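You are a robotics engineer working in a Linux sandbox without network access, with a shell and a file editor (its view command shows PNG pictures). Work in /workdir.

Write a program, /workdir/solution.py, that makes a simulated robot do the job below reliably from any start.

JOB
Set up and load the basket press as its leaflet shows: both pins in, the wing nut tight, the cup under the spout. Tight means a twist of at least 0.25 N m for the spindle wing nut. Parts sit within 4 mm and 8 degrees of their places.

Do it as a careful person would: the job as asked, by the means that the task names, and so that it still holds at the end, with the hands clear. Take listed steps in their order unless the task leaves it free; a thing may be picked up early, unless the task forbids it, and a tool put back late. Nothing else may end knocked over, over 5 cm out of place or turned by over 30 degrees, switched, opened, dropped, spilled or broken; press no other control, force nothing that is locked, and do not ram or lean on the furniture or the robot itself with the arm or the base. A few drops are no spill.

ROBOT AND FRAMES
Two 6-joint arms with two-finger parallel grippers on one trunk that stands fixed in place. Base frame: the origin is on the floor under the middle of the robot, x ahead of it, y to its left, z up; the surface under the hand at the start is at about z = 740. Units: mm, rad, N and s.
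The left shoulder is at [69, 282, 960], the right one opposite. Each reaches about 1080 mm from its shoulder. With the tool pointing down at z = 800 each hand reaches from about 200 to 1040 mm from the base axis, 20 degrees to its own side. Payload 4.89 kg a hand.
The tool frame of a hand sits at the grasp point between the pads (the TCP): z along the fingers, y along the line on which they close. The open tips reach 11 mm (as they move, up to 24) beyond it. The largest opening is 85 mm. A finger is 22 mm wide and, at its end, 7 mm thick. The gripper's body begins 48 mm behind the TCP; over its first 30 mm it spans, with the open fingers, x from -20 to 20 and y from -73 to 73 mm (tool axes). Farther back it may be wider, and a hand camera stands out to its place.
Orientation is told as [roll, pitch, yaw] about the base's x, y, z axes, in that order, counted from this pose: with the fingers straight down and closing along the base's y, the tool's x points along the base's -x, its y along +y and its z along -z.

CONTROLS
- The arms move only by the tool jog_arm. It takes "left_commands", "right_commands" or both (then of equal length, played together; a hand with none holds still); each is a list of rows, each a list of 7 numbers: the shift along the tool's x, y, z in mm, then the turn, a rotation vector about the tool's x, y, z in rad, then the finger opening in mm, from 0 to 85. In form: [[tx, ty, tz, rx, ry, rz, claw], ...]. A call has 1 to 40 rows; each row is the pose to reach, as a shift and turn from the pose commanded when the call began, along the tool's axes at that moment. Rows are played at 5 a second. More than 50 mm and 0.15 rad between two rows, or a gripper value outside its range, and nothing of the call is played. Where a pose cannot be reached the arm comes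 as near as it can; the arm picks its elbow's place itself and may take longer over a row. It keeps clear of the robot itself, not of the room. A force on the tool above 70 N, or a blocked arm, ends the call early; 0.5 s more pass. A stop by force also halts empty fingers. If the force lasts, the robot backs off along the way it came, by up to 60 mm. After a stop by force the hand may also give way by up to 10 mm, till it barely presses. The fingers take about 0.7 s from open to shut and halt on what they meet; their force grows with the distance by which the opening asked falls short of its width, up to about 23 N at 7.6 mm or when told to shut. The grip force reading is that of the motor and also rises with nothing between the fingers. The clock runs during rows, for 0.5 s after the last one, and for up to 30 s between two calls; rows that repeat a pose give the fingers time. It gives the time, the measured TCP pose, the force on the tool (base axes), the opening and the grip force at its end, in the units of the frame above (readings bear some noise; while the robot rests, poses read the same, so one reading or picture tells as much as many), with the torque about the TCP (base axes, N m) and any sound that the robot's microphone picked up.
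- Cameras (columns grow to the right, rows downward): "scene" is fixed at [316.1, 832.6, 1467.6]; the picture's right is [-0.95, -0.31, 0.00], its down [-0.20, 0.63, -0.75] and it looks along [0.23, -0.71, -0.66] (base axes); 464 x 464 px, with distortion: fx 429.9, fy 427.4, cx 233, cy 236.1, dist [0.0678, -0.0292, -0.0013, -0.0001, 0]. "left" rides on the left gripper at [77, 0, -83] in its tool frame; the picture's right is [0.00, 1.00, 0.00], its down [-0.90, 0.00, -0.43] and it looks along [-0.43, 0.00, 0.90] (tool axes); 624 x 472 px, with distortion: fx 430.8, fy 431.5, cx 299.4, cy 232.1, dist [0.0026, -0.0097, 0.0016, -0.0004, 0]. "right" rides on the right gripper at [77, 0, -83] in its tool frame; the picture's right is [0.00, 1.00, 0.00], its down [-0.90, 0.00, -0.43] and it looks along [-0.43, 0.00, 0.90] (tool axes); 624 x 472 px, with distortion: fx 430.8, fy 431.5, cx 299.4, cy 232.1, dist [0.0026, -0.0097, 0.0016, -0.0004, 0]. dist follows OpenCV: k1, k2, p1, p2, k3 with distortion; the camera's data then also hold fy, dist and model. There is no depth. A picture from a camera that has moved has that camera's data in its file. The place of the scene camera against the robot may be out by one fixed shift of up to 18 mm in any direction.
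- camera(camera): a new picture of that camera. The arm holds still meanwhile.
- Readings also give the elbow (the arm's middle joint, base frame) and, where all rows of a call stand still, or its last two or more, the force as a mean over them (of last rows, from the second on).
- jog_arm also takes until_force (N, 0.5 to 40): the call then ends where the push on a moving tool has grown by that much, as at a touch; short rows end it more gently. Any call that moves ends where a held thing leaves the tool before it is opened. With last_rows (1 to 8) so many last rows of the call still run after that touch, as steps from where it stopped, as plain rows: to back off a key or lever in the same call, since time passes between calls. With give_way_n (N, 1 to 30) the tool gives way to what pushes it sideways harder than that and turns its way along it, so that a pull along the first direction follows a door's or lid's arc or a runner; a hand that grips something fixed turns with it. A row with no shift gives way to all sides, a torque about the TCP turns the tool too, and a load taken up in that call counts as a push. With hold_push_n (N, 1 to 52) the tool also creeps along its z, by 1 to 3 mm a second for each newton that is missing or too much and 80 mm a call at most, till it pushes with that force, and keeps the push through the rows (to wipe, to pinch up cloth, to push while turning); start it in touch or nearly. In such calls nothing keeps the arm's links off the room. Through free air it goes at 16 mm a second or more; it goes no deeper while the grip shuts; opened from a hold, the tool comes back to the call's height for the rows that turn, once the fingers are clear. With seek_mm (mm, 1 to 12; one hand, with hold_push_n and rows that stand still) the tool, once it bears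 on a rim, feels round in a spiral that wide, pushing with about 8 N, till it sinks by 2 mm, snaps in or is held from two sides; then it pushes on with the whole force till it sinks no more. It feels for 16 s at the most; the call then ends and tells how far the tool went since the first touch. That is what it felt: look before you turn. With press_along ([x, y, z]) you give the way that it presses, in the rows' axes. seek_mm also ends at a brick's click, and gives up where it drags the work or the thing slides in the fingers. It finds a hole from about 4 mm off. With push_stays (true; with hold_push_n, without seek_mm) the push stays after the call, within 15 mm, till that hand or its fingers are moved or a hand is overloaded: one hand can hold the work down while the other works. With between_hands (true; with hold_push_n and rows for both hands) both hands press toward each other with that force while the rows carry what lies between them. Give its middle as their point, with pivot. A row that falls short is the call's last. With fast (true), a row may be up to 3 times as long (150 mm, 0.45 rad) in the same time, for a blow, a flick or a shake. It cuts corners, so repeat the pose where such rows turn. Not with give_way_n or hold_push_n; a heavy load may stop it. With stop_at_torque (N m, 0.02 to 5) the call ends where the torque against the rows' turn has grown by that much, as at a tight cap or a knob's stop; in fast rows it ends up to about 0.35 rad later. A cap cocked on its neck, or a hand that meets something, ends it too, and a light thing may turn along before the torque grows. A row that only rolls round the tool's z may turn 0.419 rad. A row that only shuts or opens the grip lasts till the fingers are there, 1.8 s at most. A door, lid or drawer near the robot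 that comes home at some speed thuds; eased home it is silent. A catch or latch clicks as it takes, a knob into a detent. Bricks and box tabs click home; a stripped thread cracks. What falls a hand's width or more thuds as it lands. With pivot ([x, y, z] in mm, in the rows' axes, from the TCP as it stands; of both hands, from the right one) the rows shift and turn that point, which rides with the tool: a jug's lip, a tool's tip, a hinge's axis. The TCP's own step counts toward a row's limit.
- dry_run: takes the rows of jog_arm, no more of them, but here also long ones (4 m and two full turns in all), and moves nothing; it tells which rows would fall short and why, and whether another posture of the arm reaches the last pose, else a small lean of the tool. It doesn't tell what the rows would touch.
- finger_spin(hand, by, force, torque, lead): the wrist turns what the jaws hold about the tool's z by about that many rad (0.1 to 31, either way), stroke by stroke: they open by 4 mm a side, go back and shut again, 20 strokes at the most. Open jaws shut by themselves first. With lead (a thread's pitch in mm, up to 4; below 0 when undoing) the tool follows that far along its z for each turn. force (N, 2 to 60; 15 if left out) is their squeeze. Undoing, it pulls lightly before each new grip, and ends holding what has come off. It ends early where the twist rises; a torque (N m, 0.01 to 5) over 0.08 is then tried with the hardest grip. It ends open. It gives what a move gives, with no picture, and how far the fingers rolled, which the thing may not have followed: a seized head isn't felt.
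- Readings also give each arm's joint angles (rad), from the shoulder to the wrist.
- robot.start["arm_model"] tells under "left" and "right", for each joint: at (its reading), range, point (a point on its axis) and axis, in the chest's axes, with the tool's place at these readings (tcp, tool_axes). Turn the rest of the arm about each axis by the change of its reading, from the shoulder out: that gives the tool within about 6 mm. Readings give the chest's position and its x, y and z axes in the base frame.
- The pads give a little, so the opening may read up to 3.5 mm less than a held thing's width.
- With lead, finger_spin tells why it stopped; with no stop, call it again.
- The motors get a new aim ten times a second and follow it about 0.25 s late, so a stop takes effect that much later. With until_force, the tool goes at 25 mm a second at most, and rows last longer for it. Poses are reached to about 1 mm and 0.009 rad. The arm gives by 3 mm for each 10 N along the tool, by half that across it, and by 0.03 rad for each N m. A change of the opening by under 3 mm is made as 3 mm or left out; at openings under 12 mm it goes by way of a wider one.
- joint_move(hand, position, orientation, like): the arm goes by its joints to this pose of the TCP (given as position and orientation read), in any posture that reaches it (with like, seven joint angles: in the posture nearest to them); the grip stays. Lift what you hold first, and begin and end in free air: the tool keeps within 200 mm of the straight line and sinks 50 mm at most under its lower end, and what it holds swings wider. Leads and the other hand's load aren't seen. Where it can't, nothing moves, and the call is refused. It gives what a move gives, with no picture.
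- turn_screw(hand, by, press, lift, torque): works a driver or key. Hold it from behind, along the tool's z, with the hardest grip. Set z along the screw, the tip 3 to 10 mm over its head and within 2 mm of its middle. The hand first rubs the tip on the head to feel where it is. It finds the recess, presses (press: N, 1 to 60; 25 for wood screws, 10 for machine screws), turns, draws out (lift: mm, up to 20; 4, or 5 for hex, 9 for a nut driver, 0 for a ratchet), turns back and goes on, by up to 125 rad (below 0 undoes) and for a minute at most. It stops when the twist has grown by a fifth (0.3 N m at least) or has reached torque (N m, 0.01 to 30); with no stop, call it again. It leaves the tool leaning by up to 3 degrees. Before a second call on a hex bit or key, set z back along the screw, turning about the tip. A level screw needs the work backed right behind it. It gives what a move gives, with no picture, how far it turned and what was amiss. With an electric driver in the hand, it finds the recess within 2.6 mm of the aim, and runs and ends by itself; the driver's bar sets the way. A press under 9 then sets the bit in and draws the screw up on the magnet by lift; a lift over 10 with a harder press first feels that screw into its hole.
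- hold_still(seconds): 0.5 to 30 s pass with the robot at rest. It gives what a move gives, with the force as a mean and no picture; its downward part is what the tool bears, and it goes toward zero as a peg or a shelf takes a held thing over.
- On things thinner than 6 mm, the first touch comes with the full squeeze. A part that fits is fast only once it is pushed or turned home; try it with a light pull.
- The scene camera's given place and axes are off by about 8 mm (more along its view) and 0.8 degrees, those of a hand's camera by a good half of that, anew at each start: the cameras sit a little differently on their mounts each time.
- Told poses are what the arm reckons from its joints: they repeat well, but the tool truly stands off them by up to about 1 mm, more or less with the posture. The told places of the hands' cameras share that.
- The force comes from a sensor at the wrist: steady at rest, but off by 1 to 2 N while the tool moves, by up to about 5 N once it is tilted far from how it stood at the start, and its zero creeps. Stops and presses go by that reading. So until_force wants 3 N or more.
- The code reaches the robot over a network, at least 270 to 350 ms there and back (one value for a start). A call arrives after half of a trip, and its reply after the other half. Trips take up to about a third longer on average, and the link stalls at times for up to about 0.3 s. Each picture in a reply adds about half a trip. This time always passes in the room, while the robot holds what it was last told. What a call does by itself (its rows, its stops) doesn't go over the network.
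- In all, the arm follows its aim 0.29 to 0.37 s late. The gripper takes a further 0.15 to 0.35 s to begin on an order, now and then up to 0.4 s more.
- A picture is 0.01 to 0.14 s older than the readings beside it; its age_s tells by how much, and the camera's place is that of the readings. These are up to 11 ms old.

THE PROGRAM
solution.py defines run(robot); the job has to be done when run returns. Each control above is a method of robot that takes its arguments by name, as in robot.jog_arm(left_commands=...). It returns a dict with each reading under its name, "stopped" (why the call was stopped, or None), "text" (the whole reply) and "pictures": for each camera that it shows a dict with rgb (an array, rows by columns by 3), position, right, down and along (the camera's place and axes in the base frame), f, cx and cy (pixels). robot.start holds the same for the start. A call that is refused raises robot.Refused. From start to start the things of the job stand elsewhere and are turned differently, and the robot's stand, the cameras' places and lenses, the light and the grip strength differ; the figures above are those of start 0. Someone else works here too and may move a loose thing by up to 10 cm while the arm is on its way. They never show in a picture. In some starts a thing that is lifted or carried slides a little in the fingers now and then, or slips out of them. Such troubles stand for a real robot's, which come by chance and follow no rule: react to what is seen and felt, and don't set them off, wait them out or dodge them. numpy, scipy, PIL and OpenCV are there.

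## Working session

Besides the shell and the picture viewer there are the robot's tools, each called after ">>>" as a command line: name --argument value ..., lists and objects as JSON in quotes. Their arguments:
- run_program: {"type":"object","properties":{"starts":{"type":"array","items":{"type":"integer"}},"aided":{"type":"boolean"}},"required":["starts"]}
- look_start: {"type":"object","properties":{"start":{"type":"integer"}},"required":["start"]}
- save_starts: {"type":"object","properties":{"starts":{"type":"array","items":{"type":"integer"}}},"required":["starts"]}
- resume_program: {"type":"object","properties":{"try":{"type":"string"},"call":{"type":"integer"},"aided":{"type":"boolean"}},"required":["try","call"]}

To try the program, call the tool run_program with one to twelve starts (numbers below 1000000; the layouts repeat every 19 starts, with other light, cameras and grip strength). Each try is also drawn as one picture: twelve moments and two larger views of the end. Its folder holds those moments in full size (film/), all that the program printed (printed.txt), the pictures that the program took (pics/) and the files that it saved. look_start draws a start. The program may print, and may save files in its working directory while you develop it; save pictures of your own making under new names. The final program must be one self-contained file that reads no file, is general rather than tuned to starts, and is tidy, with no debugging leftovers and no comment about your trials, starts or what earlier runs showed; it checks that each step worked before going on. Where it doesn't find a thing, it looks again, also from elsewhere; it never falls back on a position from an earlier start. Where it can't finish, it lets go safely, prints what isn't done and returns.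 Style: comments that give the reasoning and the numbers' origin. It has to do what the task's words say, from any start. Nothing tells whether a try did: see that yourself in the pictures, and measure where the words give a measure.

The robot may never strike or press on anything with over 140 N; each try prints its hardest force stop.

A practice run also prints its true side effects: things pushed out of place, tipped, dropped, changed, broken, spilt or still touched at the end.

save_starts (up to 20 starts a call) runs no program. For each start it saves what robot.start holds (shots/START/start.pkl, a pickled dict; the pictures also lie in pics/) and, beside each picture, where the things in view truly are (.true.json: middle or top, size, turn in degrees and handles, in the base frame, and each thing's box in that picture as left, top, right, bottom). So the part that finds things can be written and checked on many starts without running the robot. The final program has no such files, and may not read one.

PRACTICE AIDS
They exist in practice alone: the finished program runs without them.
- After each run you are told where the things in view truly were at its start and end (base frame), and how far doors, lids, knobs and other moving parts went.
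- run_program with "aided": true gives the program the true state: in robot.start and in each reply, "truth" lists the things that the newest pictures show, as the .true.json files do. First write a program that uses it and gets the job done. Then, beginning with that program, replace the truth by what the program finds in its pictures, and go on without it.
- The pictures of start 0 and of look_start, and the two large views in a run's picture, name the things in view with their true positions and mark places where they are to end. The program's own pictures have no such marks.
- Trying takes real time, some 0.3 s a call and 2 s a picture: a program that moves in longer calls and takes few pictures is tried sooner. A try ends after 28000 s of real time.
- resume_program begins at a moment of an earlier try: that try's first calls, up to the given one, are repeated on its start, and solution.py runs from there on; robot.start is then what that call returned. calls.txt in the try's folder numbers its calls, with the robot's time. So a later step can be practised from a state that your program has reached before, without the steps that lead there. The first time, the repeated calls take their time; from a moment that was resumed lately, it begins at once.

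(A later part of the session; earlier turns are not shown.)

>>> run_program --starts '[223,224,225,226,227,228,229,230,231,232,233,234]' --aided true

```text
start 223: the program ran to its end; ended at 1356 s after 488 calls; force stops 0; side effects: none; picture: runs/038_start223/film.png
truly, at the start (base frame, mm): black-hooped basket half middle [386.0, 358.0, 776.0], turned 86.0 degrees; silver-hooped basket half middle [633.0, 301.0, 776.0], turned 144.0 degrees; basket pin middle [514.0, -34.0, 747.0], turned 63.0 degrees; mash bag middle [592.0, 460.0, 766.0], turned 73.0 degrees; half-moon board middle [504.0, -141.0, 747.0], turned 82.0 degrees; press block middle [695.0, -40.0, 753.0], turned -70.0 degrees; basket pin middle [548.0, -293.0, 746.0], turned 25.0 degrees; mash bag middle [413.0, 142.0, 766.0], turned 68.0 degrees; half-moon board middle [407.0, 2.0, 747.0], turned 131.0 degrees; press block middle [667.0, -136.0, 753.0], turned 101.0 degrees; thrust plate middle [635.0, -220.0, 751.0], turned 41.0 degrees; must cup middle [695.0, 490.0, 761.0], turned 170.0 degrees; spindle wing nut middle [938.0, -223.0, 752.0], turned -150.0 degrees; siphon leaflet middle [597.0, -521.0, 873.0], turned 102.0 degrees; pin block middle [765.0, -205.0, 751.0], turned -90.0 degrees; cork ring middle [920.0, -385.0, 749.0], turned -90.0 degrees
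truly, at the end (base frame, mm): black-hooped basket half middle [711.0, 110.0, 842.0], turned -90.0 degrees; silver-hooped basket half middle [658.0, 110.0, 842.0], turned 90.0 degrees; basket pin middle [685.0, 33.0, 860.0], turned -151.0 degrees; half-moon board middle [710.0, 109.0, 865.0], turned -94.0 degrees; press block middle [686.0, 91.0, 885.0], turned 89.0 degrees; basket pin middle [685.0, 187.0, 860.0], turned -72.0 degrees; mash bag middle [661.0, 109.0, 832.0], turned 94.0 degrees; half-moon board middle [659.0, 110.0, 865.0], turned 87.0 degrees; press block middle [684.0, 130.0, 885.0], turned 90.0 degrees; thrust plate middle [686.0, 109.0, 909.0], turned 40.0 degrees; must cup middle [568.0, 110.0, 769.0], turned -116.0 degrees; spindle wing nut middle [685.0, 110.0, 932.0], turned 102.0 degrees; siphon leaflet middle [597.0, -521.0, 873.0], turned 102.0 degrees; thrust collar middle [545.0, 575.0, 744.0], turned -90.0 degrees; filter plate middle [525.0, 700.0, 746.0], turned -90.0 degrees
second pin: the pin needs another grasp
second pin: the pin cannot be set down as it is held
The press is set up and loaded.

start 224: the program ran to its end; ended at 1173 s after 448 calls; force stops 0; side effects: none; picture: runs/038_start224/film.png
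truly, at the start (base frame, mm): black-hooped basket half middle [719.0, 271.0, 776.0], turned -99.0 degrees; silver-hooped basket half middle [610.0, 237.0, 776.0], turned 98.0 degrees; basket pin middle [614.0, -147.0, 747.0], turned 51.0 degrees; mash bag middle [410.0, 0.0, 766.0], turned -125.0 degrees; half-moon board middle [491.0, -151.0, 747.0], turned -91.0 degrees; press block middle [442.0, -265.0, 753.0], turned 36.0 degrees; basket pin middle [709.0, -143.0, 747.0], turned 46.0 degrees; mash bag middle [354.0, 201.0, 766.0], turned 57.0 degrees; half-moon board middle [616.0, -344.0, 747.0], turned 177.0 degrees; press block middle [323.0, -255.0, 753.0], turned -130.0 degrees; thrust plate middle [608.0, -250.0, 751.0], turned -5.0 degrees; must cup middle [520.0, 410.0, 761.0], turned 82.0 degrees; spindle wing nut middle [724.0, -200.0, 752.0], turned -10.0 degrees; pin block middle [715.0, -305.0, 751.0], turned -90.0 degrees; siphon leaflet middle [571.0, -610.0, 873.0], turned 90.0 degrees; cork ring middle [870.0, -485.0, 749.0], turned -90.0 degrees
truly, at the end (base frame, mm): black-hooped basket half middle [661.0, 10.0, 842.0], turned -91.0 degrees; silver-hooped basket half middle [609.0, 10.0, 842.0], turned 90.0 degrees; basket pin middle [634.0, -67.0, 860.0], turned -140.0 degrees; mash bag middle [610.0, 9.0, 832.0], turned 96.0 degrees; half-moon board middle [661.0, 9.0, 865.0], turned -94.0 degrees; press block middle [636.0, 30.0, 885.0], turned -91.0 degrees; basket pin middle [635.0, 87.0, 860.0], turned -19.0 degrees; half-moon board middle [609.0, 10.0, 865.0], turned 89.0 degrees; press block middle [635.0, -9.0, 885.0], turned -91.0 degrees; thrust plate middle [636.0, 10.0, 909.0], turned -8.0 degrees; must cup middle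 [519.0, 11.0, 769.0], turned -23.0 degrees; spindle wing nut middle [635.0, 10.0, 932.0], turned -138.0 degrees; siphon leaflet middle [571.0, -610.0, 873.0], turned 90.0 degrees; filter plate middle [475.0, 600.0, 746.0], turned -90.0 degrees; thrust collar middle [495.0, 475.0, 744.0], turned -90.0 degrees; filter plate middle [557.0, 600.0, 746.0], turned -90.0 degrees
front board: the half-moon board slipped out of the fingers
The press is set up and loaded.

start 225: the program ran to its end; ended at 1150 s after 461 calls; force stops 0; side effects: none; picture: runs/038_start225/film.png
truly, at the start (base frame, mm): black-hooped basket half middle [754.0, 337.0, 776.0], turned -91.0 degrees; silver-hooped basket half middle [612.0, 234.0, 776.0], turned 58.0 degrees; basket pin middle [545.0, -119.0, 747.0], turned 24.0 degrees; mash bag middle [415.0, 150.0, 766.0], turned 23.0 degrees; half-moon board middle [426.0, -41.0, 747.0], turned 91.0 degrees; press block middle [735.0, -101.0, 753.0], turned 20.0 degrees; basket pin middle [476.0, -153.0, 747.0], turned -57.0 degrees; mash bag middle [523.0, 411.0, 766.0], turned 103.0 degrees; half-moon board middle [459.0, -249.0, 747.0], turned -112.0 degrees; press block middle [619.0, -152.0, 753.0], turned -87.0 degrees; thrust plate middle [573.0, -246.0, 751.0], turned -73.0 degrees; must cup middle [666.0, 438.0, 761.0], turned 82.0 degrees; spindle wing nut middle [875.0, -273.0, 752.0], turned 94.0 degrees; siphon leaflet middle [621.0, -560.0, 873.0], turned 90.0 degrees
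truly, at the end (base frame, mm): black-hooped basket half middle [712.0, 60.0, 842.0], turned -90.0 degrees; silver-hooped basket half middle [659.0, 60.0, 842.0], turned 90.0 degrees; basket pin middle [686.0, 137.0, 860.0], turned 58.0 degrees; mash bag middle [658.0, 59.0, 832.0], turned 88.0 degrees; half-moon board middle [659.0, 59.0, 865.0], turned 94.0 degrees; press block middle [685.0, 79.0, 885.0], turned 90.0 degrees; basket pin middle [685.0, -17.0, 860.0], turned -138.0 degrees; half-moon board middle [710.0, 60.0, 865.0], turned -86.0 degrees; press block middle [685.0, 40.0, 885.0], turned 90.0 degrees; thrust plate middle [686.0, 59.0, 909.0], turned -68.0 degrees; must cup middle [569.0, 59.0, 769.0], turned 156.0 degrees; spindle wing nut middle [685.0, 60.0, 932.0], turned -33.0 degrees; siphon leaflet middle [621.0, -560.0, 873.0], turned 90.0 degrees; filter plate middle [525.0, 650.0, 746.0], turned -90.0 degrees; thrust collar middle [545.0, 525.0, 744.0], turned -90.0 degrees
first block: the first block does not go into its place
The press is set up and loaded.

start 226: the program ran to its end; ended at 1424 s after 519 calls; force stops 0; side effects: none; picture: runs/038_start226/film.png
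truly, at the start (base frame, mm): black-hooped basket half middle [609.0, 220.0, 776.0], turned -169.0 degrees; silver-hooped basket half middle [380.0, 24.0, 776.0], turned 170.0 degrees; basket pin middle [634.0, -227.0, 747.0], turned 19.0 degrees; mash bag middle [416.0, 160.0, 766.0], turned -141.0 degrees; half-moon board middle [462.0, -122.0, 747.0], turned -119.0 degrees; press block middle [627.0, -130.0, 753.0], turned -157.0 degrees; basket pin middle [741.0, -26.0, 747.0], turned 168.0 degrees; mash bag middle [358.0, 283.0, 766.0], turned -64.0 degrees; half-moon board middle [441.0, -279.0, 747.0], turned 41.0 degrees; press block middle [813.0, -251.0, 753.0], turned -34.0 degrees; thrust plate middle [725.0, -358.0, 751.0], turned 76.0 degrees; must cup middle [557.0, 363.0, 761.0], turned -140.0 degrees; spindle wing nut middle [732.0, -85.0, 752.0], turned 59.0 degrees; pin block middle [715.0, -255.0, 751.0], turned -90.0 degrees; siphon leaflet middle [571.0, -560.0, 873.0], turned 90.0 degrees
truly, at the end (base frame, mm): black-hooped basket half middle [661.0, 60.0, 842.0], turned -91.0 degrees; silver-hooped basket half middle [609.0, 60.0, 842.0], turned 90.0 degrees; basket pin middle [634.0, -17.0, 860.0], turned -157.0 degrees; half-moon board middle [660.0, 60.0, 865.0], turned -86.0 degrees; press block middle [634.0, 80.0, 885.0], turned 90.0 degrees; basket pin middle [635.0, 137.0, 860.0], turned -74.0 degrees; mash bag middle [610.0, 59.0, 832.0], turned 87.0 degrees; half-moon board middle [607.0, 61.0, 865.0], turned 91.0 degrees; press block middle [635.0, 39.0, 885.0], turned 90.0 degrees; thrust plate middle [635.0, 60.0, 909.0], turned 76.0 degrees; must cup middle [518.0, 60.0, 769.0], turned -137.0 degrees; spindle wing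 nut middle [635.0, 60.0, 932.0], turned -27.0 degrees; siphon leaflet middle [571.0, -560.0, 873.0], turned 90.0 degrees; thrust collar middle [495.0, 525.0, 744.0], turned -90.0 degrees
front mash bag: the mash bag slipped out of the fingers
front board: the half-moon board slipped out of the fingers
The press is set up and loaded.

start 227: the program ran to its end; ended at 1334 s after 501 calls; force stops 0; side effects: none; picture: runs/038_start227/film.png
truly, at the start (base frame, mm): black-hooped basket half middle [710.0, 190.0, 776.0], turned 90.0 degrees; silver-hooped basket half middle [589.0, 135.0, 776.0], turned -67.0 degrees; basket pin middle [685.0, -320.0, 747.0], turned -168.0 degrees; mash bag middle [413.0, 46.0, 766.0], turned 85.0 degrees; half-moon board middle [518.0, -224.0, 747.0], turned -80.0 degrees; press block middle [600.0, -234.0, 753.0], turned -23.0 degrees; basket pin middle [736.0, -82.0, 750.0], turned 131.0 degrees; mash bag middle [445.0, 201.0, 766.0], turned -37.0 degrees; half-moon board middle [486.0, -348.0, 747.0], turned -152.0 degrees; press block middle [409.0, -130.0, 753.0], turned -163.0 degrees; thrust plate middle [612.0, -387.0, 751.0], turned 77.0 degrees; must cup middle [528.0, 373.0, 761.0], turned 177.0 degrees; spindle wing nut middle [706.0, -231.0, 752.0], turned -51.0 degrees; pin block middle [715.0, -355.0, 751.0], turned -90.0 degrees
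truly, at the end (base frame, mm): black-hooped basket half middle [661.0, -40.0, 842.0], turned -90.0 degrees; silver-hooped basket half middle [609.0, -40.0, 842.0], turned 90.0 degrees; basket pin middle [635.0, -117.0, 860.0], turned -99.0 degrees; mash bag middle [611.0, -39.0, 832.0], turned 89.0 degrees; half-moon board middle [660.0, -40.0, 865.0], turned -87.0 degrees; press block middle [635.0, -22.0, 885.0], turned -90.0 degrees; basket pin middle [635.0, 37.0, 860.0], turned -22.0 degrees; half-moon board middle [609.0, -40.0, 865.0], turned 93.0 degrees; press block middle [634.0, -60.0, 885.0], turned -90.0 degrees; thrust plate middle [635.0, -41.0, 909.0], turned 83.0 degrees; must cup middle [519.0, -39.0, 769.0], turned 177.0 degrees; spindle wing nut middle [635.0, -40.0, 932.0], turned 149.0 degrees; siphon leaflet middle [571.0, -660.0, 873.0], turned 90.0 degrees; filter plate middle [475.0, 550.0, 746.0], turned -90.0 degrees
back mash bag: the back mash bag does not go into its place
The press is set up and loaded.

start 228: the program ran to its end; ended at 2088 s after 717 calls; force stops 0; side effects: none; picture: runs/038_start228/film.png
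truly, at the start (base frame, mm): black-hooped basket half middle [758.0, 398.0, 776.0], turned -54.0 degrees; silver-hooped basket half middle [613.0, 275.0, 776.0], turned 85.0 degrees; basket pin middle [798.0, -199.0, 747.0], turned -80.0 degrees; mash bag middle [494.0, 273.0, 766.0], turned -139.0 degrees; half-moon board middle [517.0, -110.0, 747.0], turned -90.0 degrees; press block middle [364.0, 52.0, 753.0], turned 55.0 degrees; basket pin middle [496.0, -271.0, 747.0], turned 52.0 degrees; mash bag middle [405.0, 446.0, 766.0], turned 180.0 degrees; half-moon board middle [409.0, -186.0, 747.0], turned -22.0 degrees; press block middle [436.0, -92.0, 753.0], turned 141.0 degrees; thrust plate middle [603.0, -199.0, 751.0], turned -15.0 degrees; must cup middle [576.0, 452.0, 761.0], turned 137.0 degrees; spindle wing nut middle [638.0, -101.0, 752.0], turned -62.0 degrees; pin block middle [715.0, -255.0, 751.0], turned -90.0 degrees
truly, at the end (base frame, mm): black-hooped basket half middle [661.0, 60.0, 842.0], turned -90.0 degrees; silver-hooped basket half middle [608.0, 60.0, 842.0], turned 90.0 degrees; basket pin middle [634.0, -17.0, 860.0], turned -138.0 degrees; half-moon board middle [609.0, 60.0, 865.0], turned 93.0 degrees; press block middle [635.0, 40.0, 885.0], turned 90.0 degrees; basket pin middle [635.0, 137.0, 860.0], turned -71.0 degrees; mash bag middle [611.0, 61.0, 832.0], turned 91.0 degrees; half-moon board middle [660.0, 60.0, 865.0], turned -87.0 degrees; press block middle [636.0, 79.0, 885.0], turned 90.0 degrees; thrust plate middle [636.0, 59.0, 909.0], turned -22.0 degrees; must cup middle [518.0, 60.0, 769.0], turned 32.0 degrees; spindle wing nut middle [635.0, 60.0, 932.0], turned 150.0 degrees; siphon leaflet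 middle [571.0, -560.0, 873.0], turned 90.0 degrees; filter plate middle [475.0, 650.0, 746.0], turned -90.0 degrees; thrust collar middle [495.0, 525.0, 744.0], turned -90.0 degrees
front mash bag: the front mash bag does not go into its place
front mash bag: the front mash bag does not go into its place
front mash bag: the front mash bag does not go into its place
Not done: back mash bag

start 229: the program ran to its end; ended at 1706 s after 584 calls; force stops 0; side effects: none; picture: runs/038_start229/film.png
truly, at the start (base frame, mm): black-hooped basket half middle [704.0, 279.0, 776.0], turned 89.0 degrees; silver-hooped basket half middle [556.0, 144.0, 776.0], turned 165.0 degrees; basket pin middle [751.0, -79.0, 747.0], turned -137.0 degrees; mash bag middle [396.0, 89.0, 766.0], turned -62.0 degrees; half-moon board middle [418.0, -214.0, 747.0], turned 25.0 degrees; press block middle [477.0, -407.0, 753.0], turned -108.0 degrees; basket pin middle [658.0, -322.0, 747.0], turned 145.0 degrees; mash bag middle [530.0, 275.0, 766.0], turned -73.0 degrees; half-moon board middle [407.0, -66.0, 747.0], turned 39.0 degrees; press block middle [404.0, -294.0, 753.0], turned -82.0 degrees; thrust plate middle [588.0, -310.0, 751.0], turned -2.0 degrees; must cup middle [385.0, 268.0, 761.0], turned -30.0 degrees; spindle wing nut middle [803.0, -351.0, 752.0], turned 42.0 degrees; siphon leaflet middle [571.0, -660.0, 873.0], turned 90.0 degrees; pin block middle [715.0, -355.0, 751.0], turned -90.0 degrees; ring arm middle [760.0, -676.0, 746.0], turned 90.0 degrees
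truly, at the end (base frame, mm): black-hooped basket half middle [661.0, -40.0, 842.0], turned -90.0 degrees; silver-hooped basket half middle [609.0, -40.0, 842.0], turned 90.0 degrees; basket pin middle [635.0, 37.0, 860.0], turned -40.0 degrees; half-moon board middle [660.0, -40.0, 865.0], turned -94.0 degrees; press block middle [635.0, -20.0, 885.0], turned 89.0 degrees; basket pin middle [635.0, -117.0, 860.0], turned 29.0 degrees; mash bag middle [608.0, -41.0, 832.0], turned 92.0 degrees; half-moon board middle [608.0, -40.0, 865.0], turned 87.0 degrees; press block middle [635.0, -60.0, 885.0], turned 90.0 degrees; thrust plate middle [635.0, -39.0, 909.0], turned -2.0 degrees; must cup middle [520.0, -40.0, 769.0], turned 142.0 degrees; spindle wing nut middle [635.0, -40.0, 932.0], turned -34.0 degrees; siphon leaflet middle [571.0, -660.0, 873.0], turned 90.0 degrees; filter plate middle [475.0, 550.0, 746.0], turned -90.0 degrees
silver-hooped half: the silver-hooped half slipped out of the fingers
first pin: the pin is not between the pads
back mash bag: the back mash bag does not go into its place
back mash bag: the mash bag slipped out of the fingers
The press is set up and loaded.

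start 230: the program ran to its end; ended at 639 s after 200 calls; force stops 0; side effects: none; picture: runs/038_start230/film.png
truly, at the start (base frame, mm): black-hooped basket half middle [709.0, -287.0, 776.0], turned 91.0 degrees; silver-hooped basket half middle [808.0, -275.0, 776.0], turned -89.0 degrees; basket pin middle [908.0, 146.0, 747.0], turned -115.0 degrees; mash bag middle [886.0, -267.0, 766.0], turned 89.0 degrees; half-moon board middle [979.0, -188.0, 747.0], turned 117.0 degrees; press block middle [730.0, 85.0, 753.0], turned -137.0 degrees; basket pin middle [798.0, 295.0, 747.0], turned 30.0 degrees; mash bag middle [965.0, -405.0, 766.0], turned 29.0 degrees; half-moon board middle [1047.0, 39.0, 747.0], turned -94.0 degrees; press block middle [780.0, 185.0, 753.0], turned -28.0 degrees; thrust plate middle [1030.0, 178.0, 751.0], turned 34.0 degrees; must cup middle [755.0, -425.0, 761.0], turned 136.0 degrees; spindle wing nut middle [597.0, 312.0, 752.0], turned 34.0 degrees; press leaflet middle [539.0, -58.0, 873.0], turned 88.0 degrees; pin block middle [685.0, 255.0, 751.0], turned 90.0 degrees
truly, at the end (base frame, mm): black-hooped basket half middle [740.0, -61.0, 842.0], turned 90.0 degrees; silver-hooped basket half middle [791.0, -60.0, 842.0], turned -90.0 degrees; basket pin middle [908.0, 146.0, 747.0], turned -115.0 degrees; mash bag middle [886.0, -267.0, 766.0], turned 89.0 degrees; half-moon board middle [979.0, -188.0, 747.0], turned 117.0 degrees; press block middle [730.0, 85.0, 753.0], turned -137.0 degrees; basket pin middle [798.0, 295.0, 747.0], turned 30.0 degrees; mash bag middle [965.0, -405.0, 766.0], turned 29.0 degrees; half-moon board middle [1047.0, 39.0, 747.0], turned -94.0 degrees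; press block middle [780.0, 185.0, 753.0], turned -28.0 degrees; thrust plate middle [1030.0, 178.0, 751.0], turned 34.0 degrees; must cup middle [755.0, -425.0, 761.0], turned 136.0 degrees; spindle wing nut middle [597.0, 312.0, 752.0], turned 34.0 degrees; finial nut middle [510.0, 530.0, 757.0], turned 90.0 degrees; iron vine leaf middle [510.0, 625.0, 746.0], turned -90.0 degrees
black-hooped half: the black-hooped half does not go into its place
first pin: no grasp was found for the pin
first pin: no grasp was found for the pin
first pin: no grasp was found for the pin
first pin: no grasp was found for the pin
first pin: no grasp was found for the pin
first pin: no grasp was found for the pin
first pin: no grasp was found for the pin
first pin: no grasp was found for the pin
first pin: no grasp was found for the pin
first pin: no grasp was found for the pin
first pin: no grasp was found for the pin
first pin: no grasp was found for the pin
first pin: no grasp was found for the pin
first pin: no grasp was found for the pin
first pin: no grasp was found for the pin
first pin: no grasp was found for the pin
first pin: no grasp was found for the pin
first pin: no grasp was found for the pin
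first pin: no grasp was found for the pin
first pin: no grasp was found for the pin
Stopped: the first pin did not get into its place
Not done: first pin, second pin, back mash bag, front mash bag, back board, front board, first block, second block, thrust plate, wing nut, cup

start 231: the program ran to its end; ended at 1109 s after 431 calls; force stops 0; side effects: none; picture: runs/038_start231/film.png
truly, at the start (base frame, mm): black-hooped basket half middle [710.0, 289.0, 776.0], turned -89.0 degrees; silver-hooped basket half middle [533.0, 288.0, 776.0], turned 116.0 degrees; basket pin middle [835.0, -265.0, 747.0], turned -126.0 degrees; mash bag middle [409.0, 196.0, 766.0], turned 99.0 degrees; half-moon board middle [658.0, -96.0, 747.0], turned -35.0 degrees; press block middle [450.0, 78.0, 753.0], turned 0.0 degrees; basket pin middle [535.0, -111.0, 747.0], turned -167.0 degrees; mash bag middle [336.0, 462.0, 766.0], turned -68.0 degrees; half-moon board middle [414.0, -173.0, 747.0], turned 24.0 degrees; press block middle [419.0, -29.0, 753.0], turned -20.0 degrees; thrust plate middle [543.0, -199.0, 751.0], turned -107.0 degrees; must cup middle [561.0, 500.0, 761.0], turned 62.0 degrees; spindle wing nut middle [895.0, -112.0, 752.0], turned 87.0 degrees; pin block middle [715.0, -205.0, 751.0], turned -90.0 degrees; press leaflet middle [860.0, 162.0, 873.0], turned -89.0 degrees; thrust collar middle [577.0, 575.0, 744.0], turned -90.0 degrees
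truly, at the end (base frame, mm): black-hooped basket half middle [661.0, 110.0, 842.0], turned -90.0 degrees; silver-hooped basket half middle [608.0, 110.0, 842.0], turned 90.0 degrees; basket pin middle [635.0, 33.0, 860.0], turned -176.0 degrees; half-moon board middle [661.0, 110.0, 865.0], turned -87.0 degrees; press block middle [635.0, 90.0, 885.0], turned 90.0 degrees; mash bag middle [610.0, 110.0, 832.0], turned 87.0 degrees; half-moon board middle [609.0, 110.0, 865.0], turned 93.0 degrees; press block middle [635.0, 129.0, 885.0], turned -90.0 degrees; thrust plate middle [635.0, 110.0, 909.0], turned -113.0 degrees; must cup middle [519.0, 110.0, 769.0], turned 62.0 degrees; spindle wing nut middle [635.0, 110.0, 932.0], turned -30.0 degrees; siphon leaflet middle [571.0, -510.0, 873.0], turned 90.0 degrees; thrust collar middle [495.0, 575.0, 744.0], turned -90.0 degrees; filter plate middle [475.0, 700.0, 746.0], turned -90.0 degrees
The press is set up and loaded.

start 232: the program ran to its end; ended at 1051 s after 421 calls; force stops 0; side effects: none; picture: runs/038_start232/film.png
truly, at the start (base frame, mm): black-hooped basket half middle [738.0, 351.0, 776.0], turned 48.0 degrees; silver-hooped basket half middle [591.0, 252.0, 776.0], turned 99.0 degrees; basket pin middle [500.0, -277.0, 747.0], turned -87.0 degrees; mash bag middle [461.0, 135.0, 766.0], turned -156.0 degrees; half-moon board middle [423.0, -69.0, 747.0], turned 12.0 degrees; press block middle [610.0, -208.0, 753.0], turned 152.0 degrees; basket pin middle [672.0, -194.0, 747.0], turned 16.0 degrees; mash bag middle [444.0, 391.0, 766.0], turned -133.0 degrees; half-moon board middle [456.0, -179.0, 747.0], turned 9.0 degrees; press block middle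 [399.0, 32.0, 753.0], turned -59.0 degrees; thrust plate middle [377.0, -310.0, 751.0], turned -170.0 degrees; must cup middle [554.0, 420.0, 761.0], turned 85.0 degrees; spindle wing nut middle [784.0, -416.0, 752.0], turned -174.0 degrees; pin block middle [715.0, -305.0, 751.0], turned -90.0 degrees; siphon leaflet middle [571.0, -610.0, 873.0], turned 90.0 degrees
truly, at the end (base frame, mm): black-hooped basket half middle [661.0, 10.0, 842.0], turned -89.0 degrees; silver-hooped basket half middle [609.0, 10.0, 842.0], turned 91.0 degrees; basket pin middle [636.0, -67.0, 860.0], turned -137.0 degrees; mash bag middle [610.0, 9.0, 832.0], turned 89.0 degrees; half-moon board middle [609.0, 10.0, 865.0], turned 89.0 degrees; press block middle [635.0, -10.0, 885.0], turned 90.0 degrees; basket pin middle [634.0, 87.0, 860.0], turned -31.0 degrees; half-moon board middle [660.0, 10.0, 865.0], turned -93.0 degrees; press block middle [635.0, 30.0, 885.0], turned -90.0 degrees; thrust plate middle [635.0, 9.0, 909.0], turned 125.0 degrees; must cup middle [519.0, 10.0, 769.0], turned 86.0 degrees; spindle wing nut middle [635.0, 10.0, 932.0], turned 147.0 degrees; siphon leaflet middle [571.0, -610.0, 873.0], turned 90.0 degrees; filter plate middle [475.0, 600.0, 746.0], turned -90.0 degrees; thrust collar middle [495.0, 475.0, 744.0], turned -90.0 degrees; filter plate middle [557.0, 600.0, 746.0], turned -90.0 degrees
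wing nut: the wing nut does not lie in the fingers as it should
The press is set up and loaded.

start 233: the program ran to its end; ended at 1179 s after 457 calls; force stops 0; side effects: none; picture: runs/038_start233/film.png
truly, at the start (base frame, mm): black-hooped basket half middle [901.0, 182.0, 776.0], turned -91.0 degrees; silver-hooped basket half middle [804.0, 161.0, 776.0], turned 89.0 degrees; basket pin middle [925.0, -477.0, 747.0], turned -149.0 degrees; mash bag middle [662.0, 130.0, 766.0], turned -62.0 degrees; half-moon board middle [638.0, -33.0, 747.0], turned -17.0 degrees; press block middle [753.0, -263.0, 753.0], turned 173.0 degrees; basket pin middle [851.0, -191.0, 747.0], turned -82.0 degrees; mash bag middle [719.0, 272.0, 766.0], turned -99.0 degrees; half-moon board middle [625.0, -339.0, 747.0], turned -10.0 degrees; press block middle [641.0, -194.0, 753.0], turned 144.0 degrees; thrust plate middle [826.0, -375.0, 751.0], turned -63.0 degrees; must cup middle [642.0, 270.0, 761.0], turned 78.0 degrees; spindle wing nut middle [814.0, -258.0, 752.0], turned -132.0 degrees
truly, at the end (base frame, mm): black-hooped basket half middle [861.0, -41.0, 842.0], turned -89.0 degrees; silver-hooped basket half middle [809.0, -41.0, 842.0], turned 90.0 degrees; basket pin middle [834.0, 37.0, 860.0], turned -13.0 degrees; half-moon board middle [862.0, -42.0, 865.0], turned -91.0 degrees; press block middle [835.0, -61.0, 885.0], turned -90.0 degrees; basket pin middle [835.0, -117.0, 860.0], turned -166.0 degrees; mash bag middle [861.0, -40.0, 832.0], turned -91.0 degrees; half-moon board middle [808.0, -41.0, 865.0], turned 89.0 degrees; press block middle [835.0, -20.0, 885.0], turned 89.0 degrees; thrust plate middle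 [835.0, -40.0, 909.0], turned 23.0 degrees; must cup middle [719.0, -40.0, 769.0], turned 77.0 degrees; spindle wing nut middle [835.0, -40.0, 932.0], turned 39.0 degrees
An easel keeps the arms from the pin; it is slid aside till the job is over.
second pin: the pin cannot be set down as it is held
back board: the half-moon board is not between the pads
The press is set up and loaded.

start 234: the program ran to its end; ended at 1269 s after 463 calls; force stops 0; side effects: none; picture: runs/038_start234/film.png
truly, at the start (base frame, mm): black-hooped basket half middle [715.0, 215.0, 776.0], turned -88.0 degrees; silver-hooped basket half middle [592.0, 245.0, 776.0], turned 116.0 degrees; basket pin middle [650.0, -207.0, 747.0], turned -31.0 degrees; mash bag middle [411.0, 145.0, 766.0], turned 15.0 degrees; half-moon board middle [374.0, -189.0, 747.0], turned 11.0 degrees; press block middle [663.0, -139.0, 753.0], turned 90.0 degrees; basket pin middle [680.0, -109.0, 747.0], turned -103.0 degrees; mash bag middle [465.0, 257.0, 766.0], turned 116.0 degrees; half-moon board middle [475.0, -310.0, 747.0], turned 101.0 degrees; press block middle [352.0, 54.0, 753.0], turned -55.0 degrees; thrust plate middle [853.0, -321.0, 751.0], turned 152.0 degrees; must cup middle [780.0, 405.0, 761.0], turned -171.0 degrees; spindle wing nut middle [553.0, -188.0, 752.0], turned -64.0 degrees
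truly, at the end (base frame, mm): black-hooped basket half middle [662.0, 10.0, 842.0], turned -91.0 degrees; silver-hooped basket half middle [609.0, 10.0, 842.0], turned 89.0 degrees; basket pin middle [635.0, -67.0, 860.0], turned -108.0 degrees; half-moon board middle [660.0, 9.0, 865.0], turned -95.0 degrees; press block middle [635.0, -9.0, 885.0], turned -90.0 degrees; basket pin middle [636.0, 87.0, 860.0], turned -53.0 degrees; mash bag middle [610.0, 11.0, 832.0], turned 93.0 degrees; half-moon board middle [609.0, 10.0, 865.0], turned 87.0 degrees; press block middle [635.0, 30.0, 885.0], turned -90.0 degrees; thrust plate middle [635.0, 10.0, 909.0], turned 156.0 degrees; must cup middle [519.0, 10.0, 769.0], turned -171.0 degrees; spindle wing nut middle [635.0, 10.0, 932.0], turned -171.0 degrees; siphon leaflet middle [571.0, -610.0, 873.0], turned 90.0 degrees; filter plate middle [475.0, 600.0, 746.0], turned -90.0 degrees; thrust collar middle [495.0, 475.0, 744.0], turned -90.0 degrees; filter plate middle [557.0, 600.0, 746.0], turned -90.0 degrees
back mash bag: the mash bag is not between the pads
The press is set up and loaded.
```

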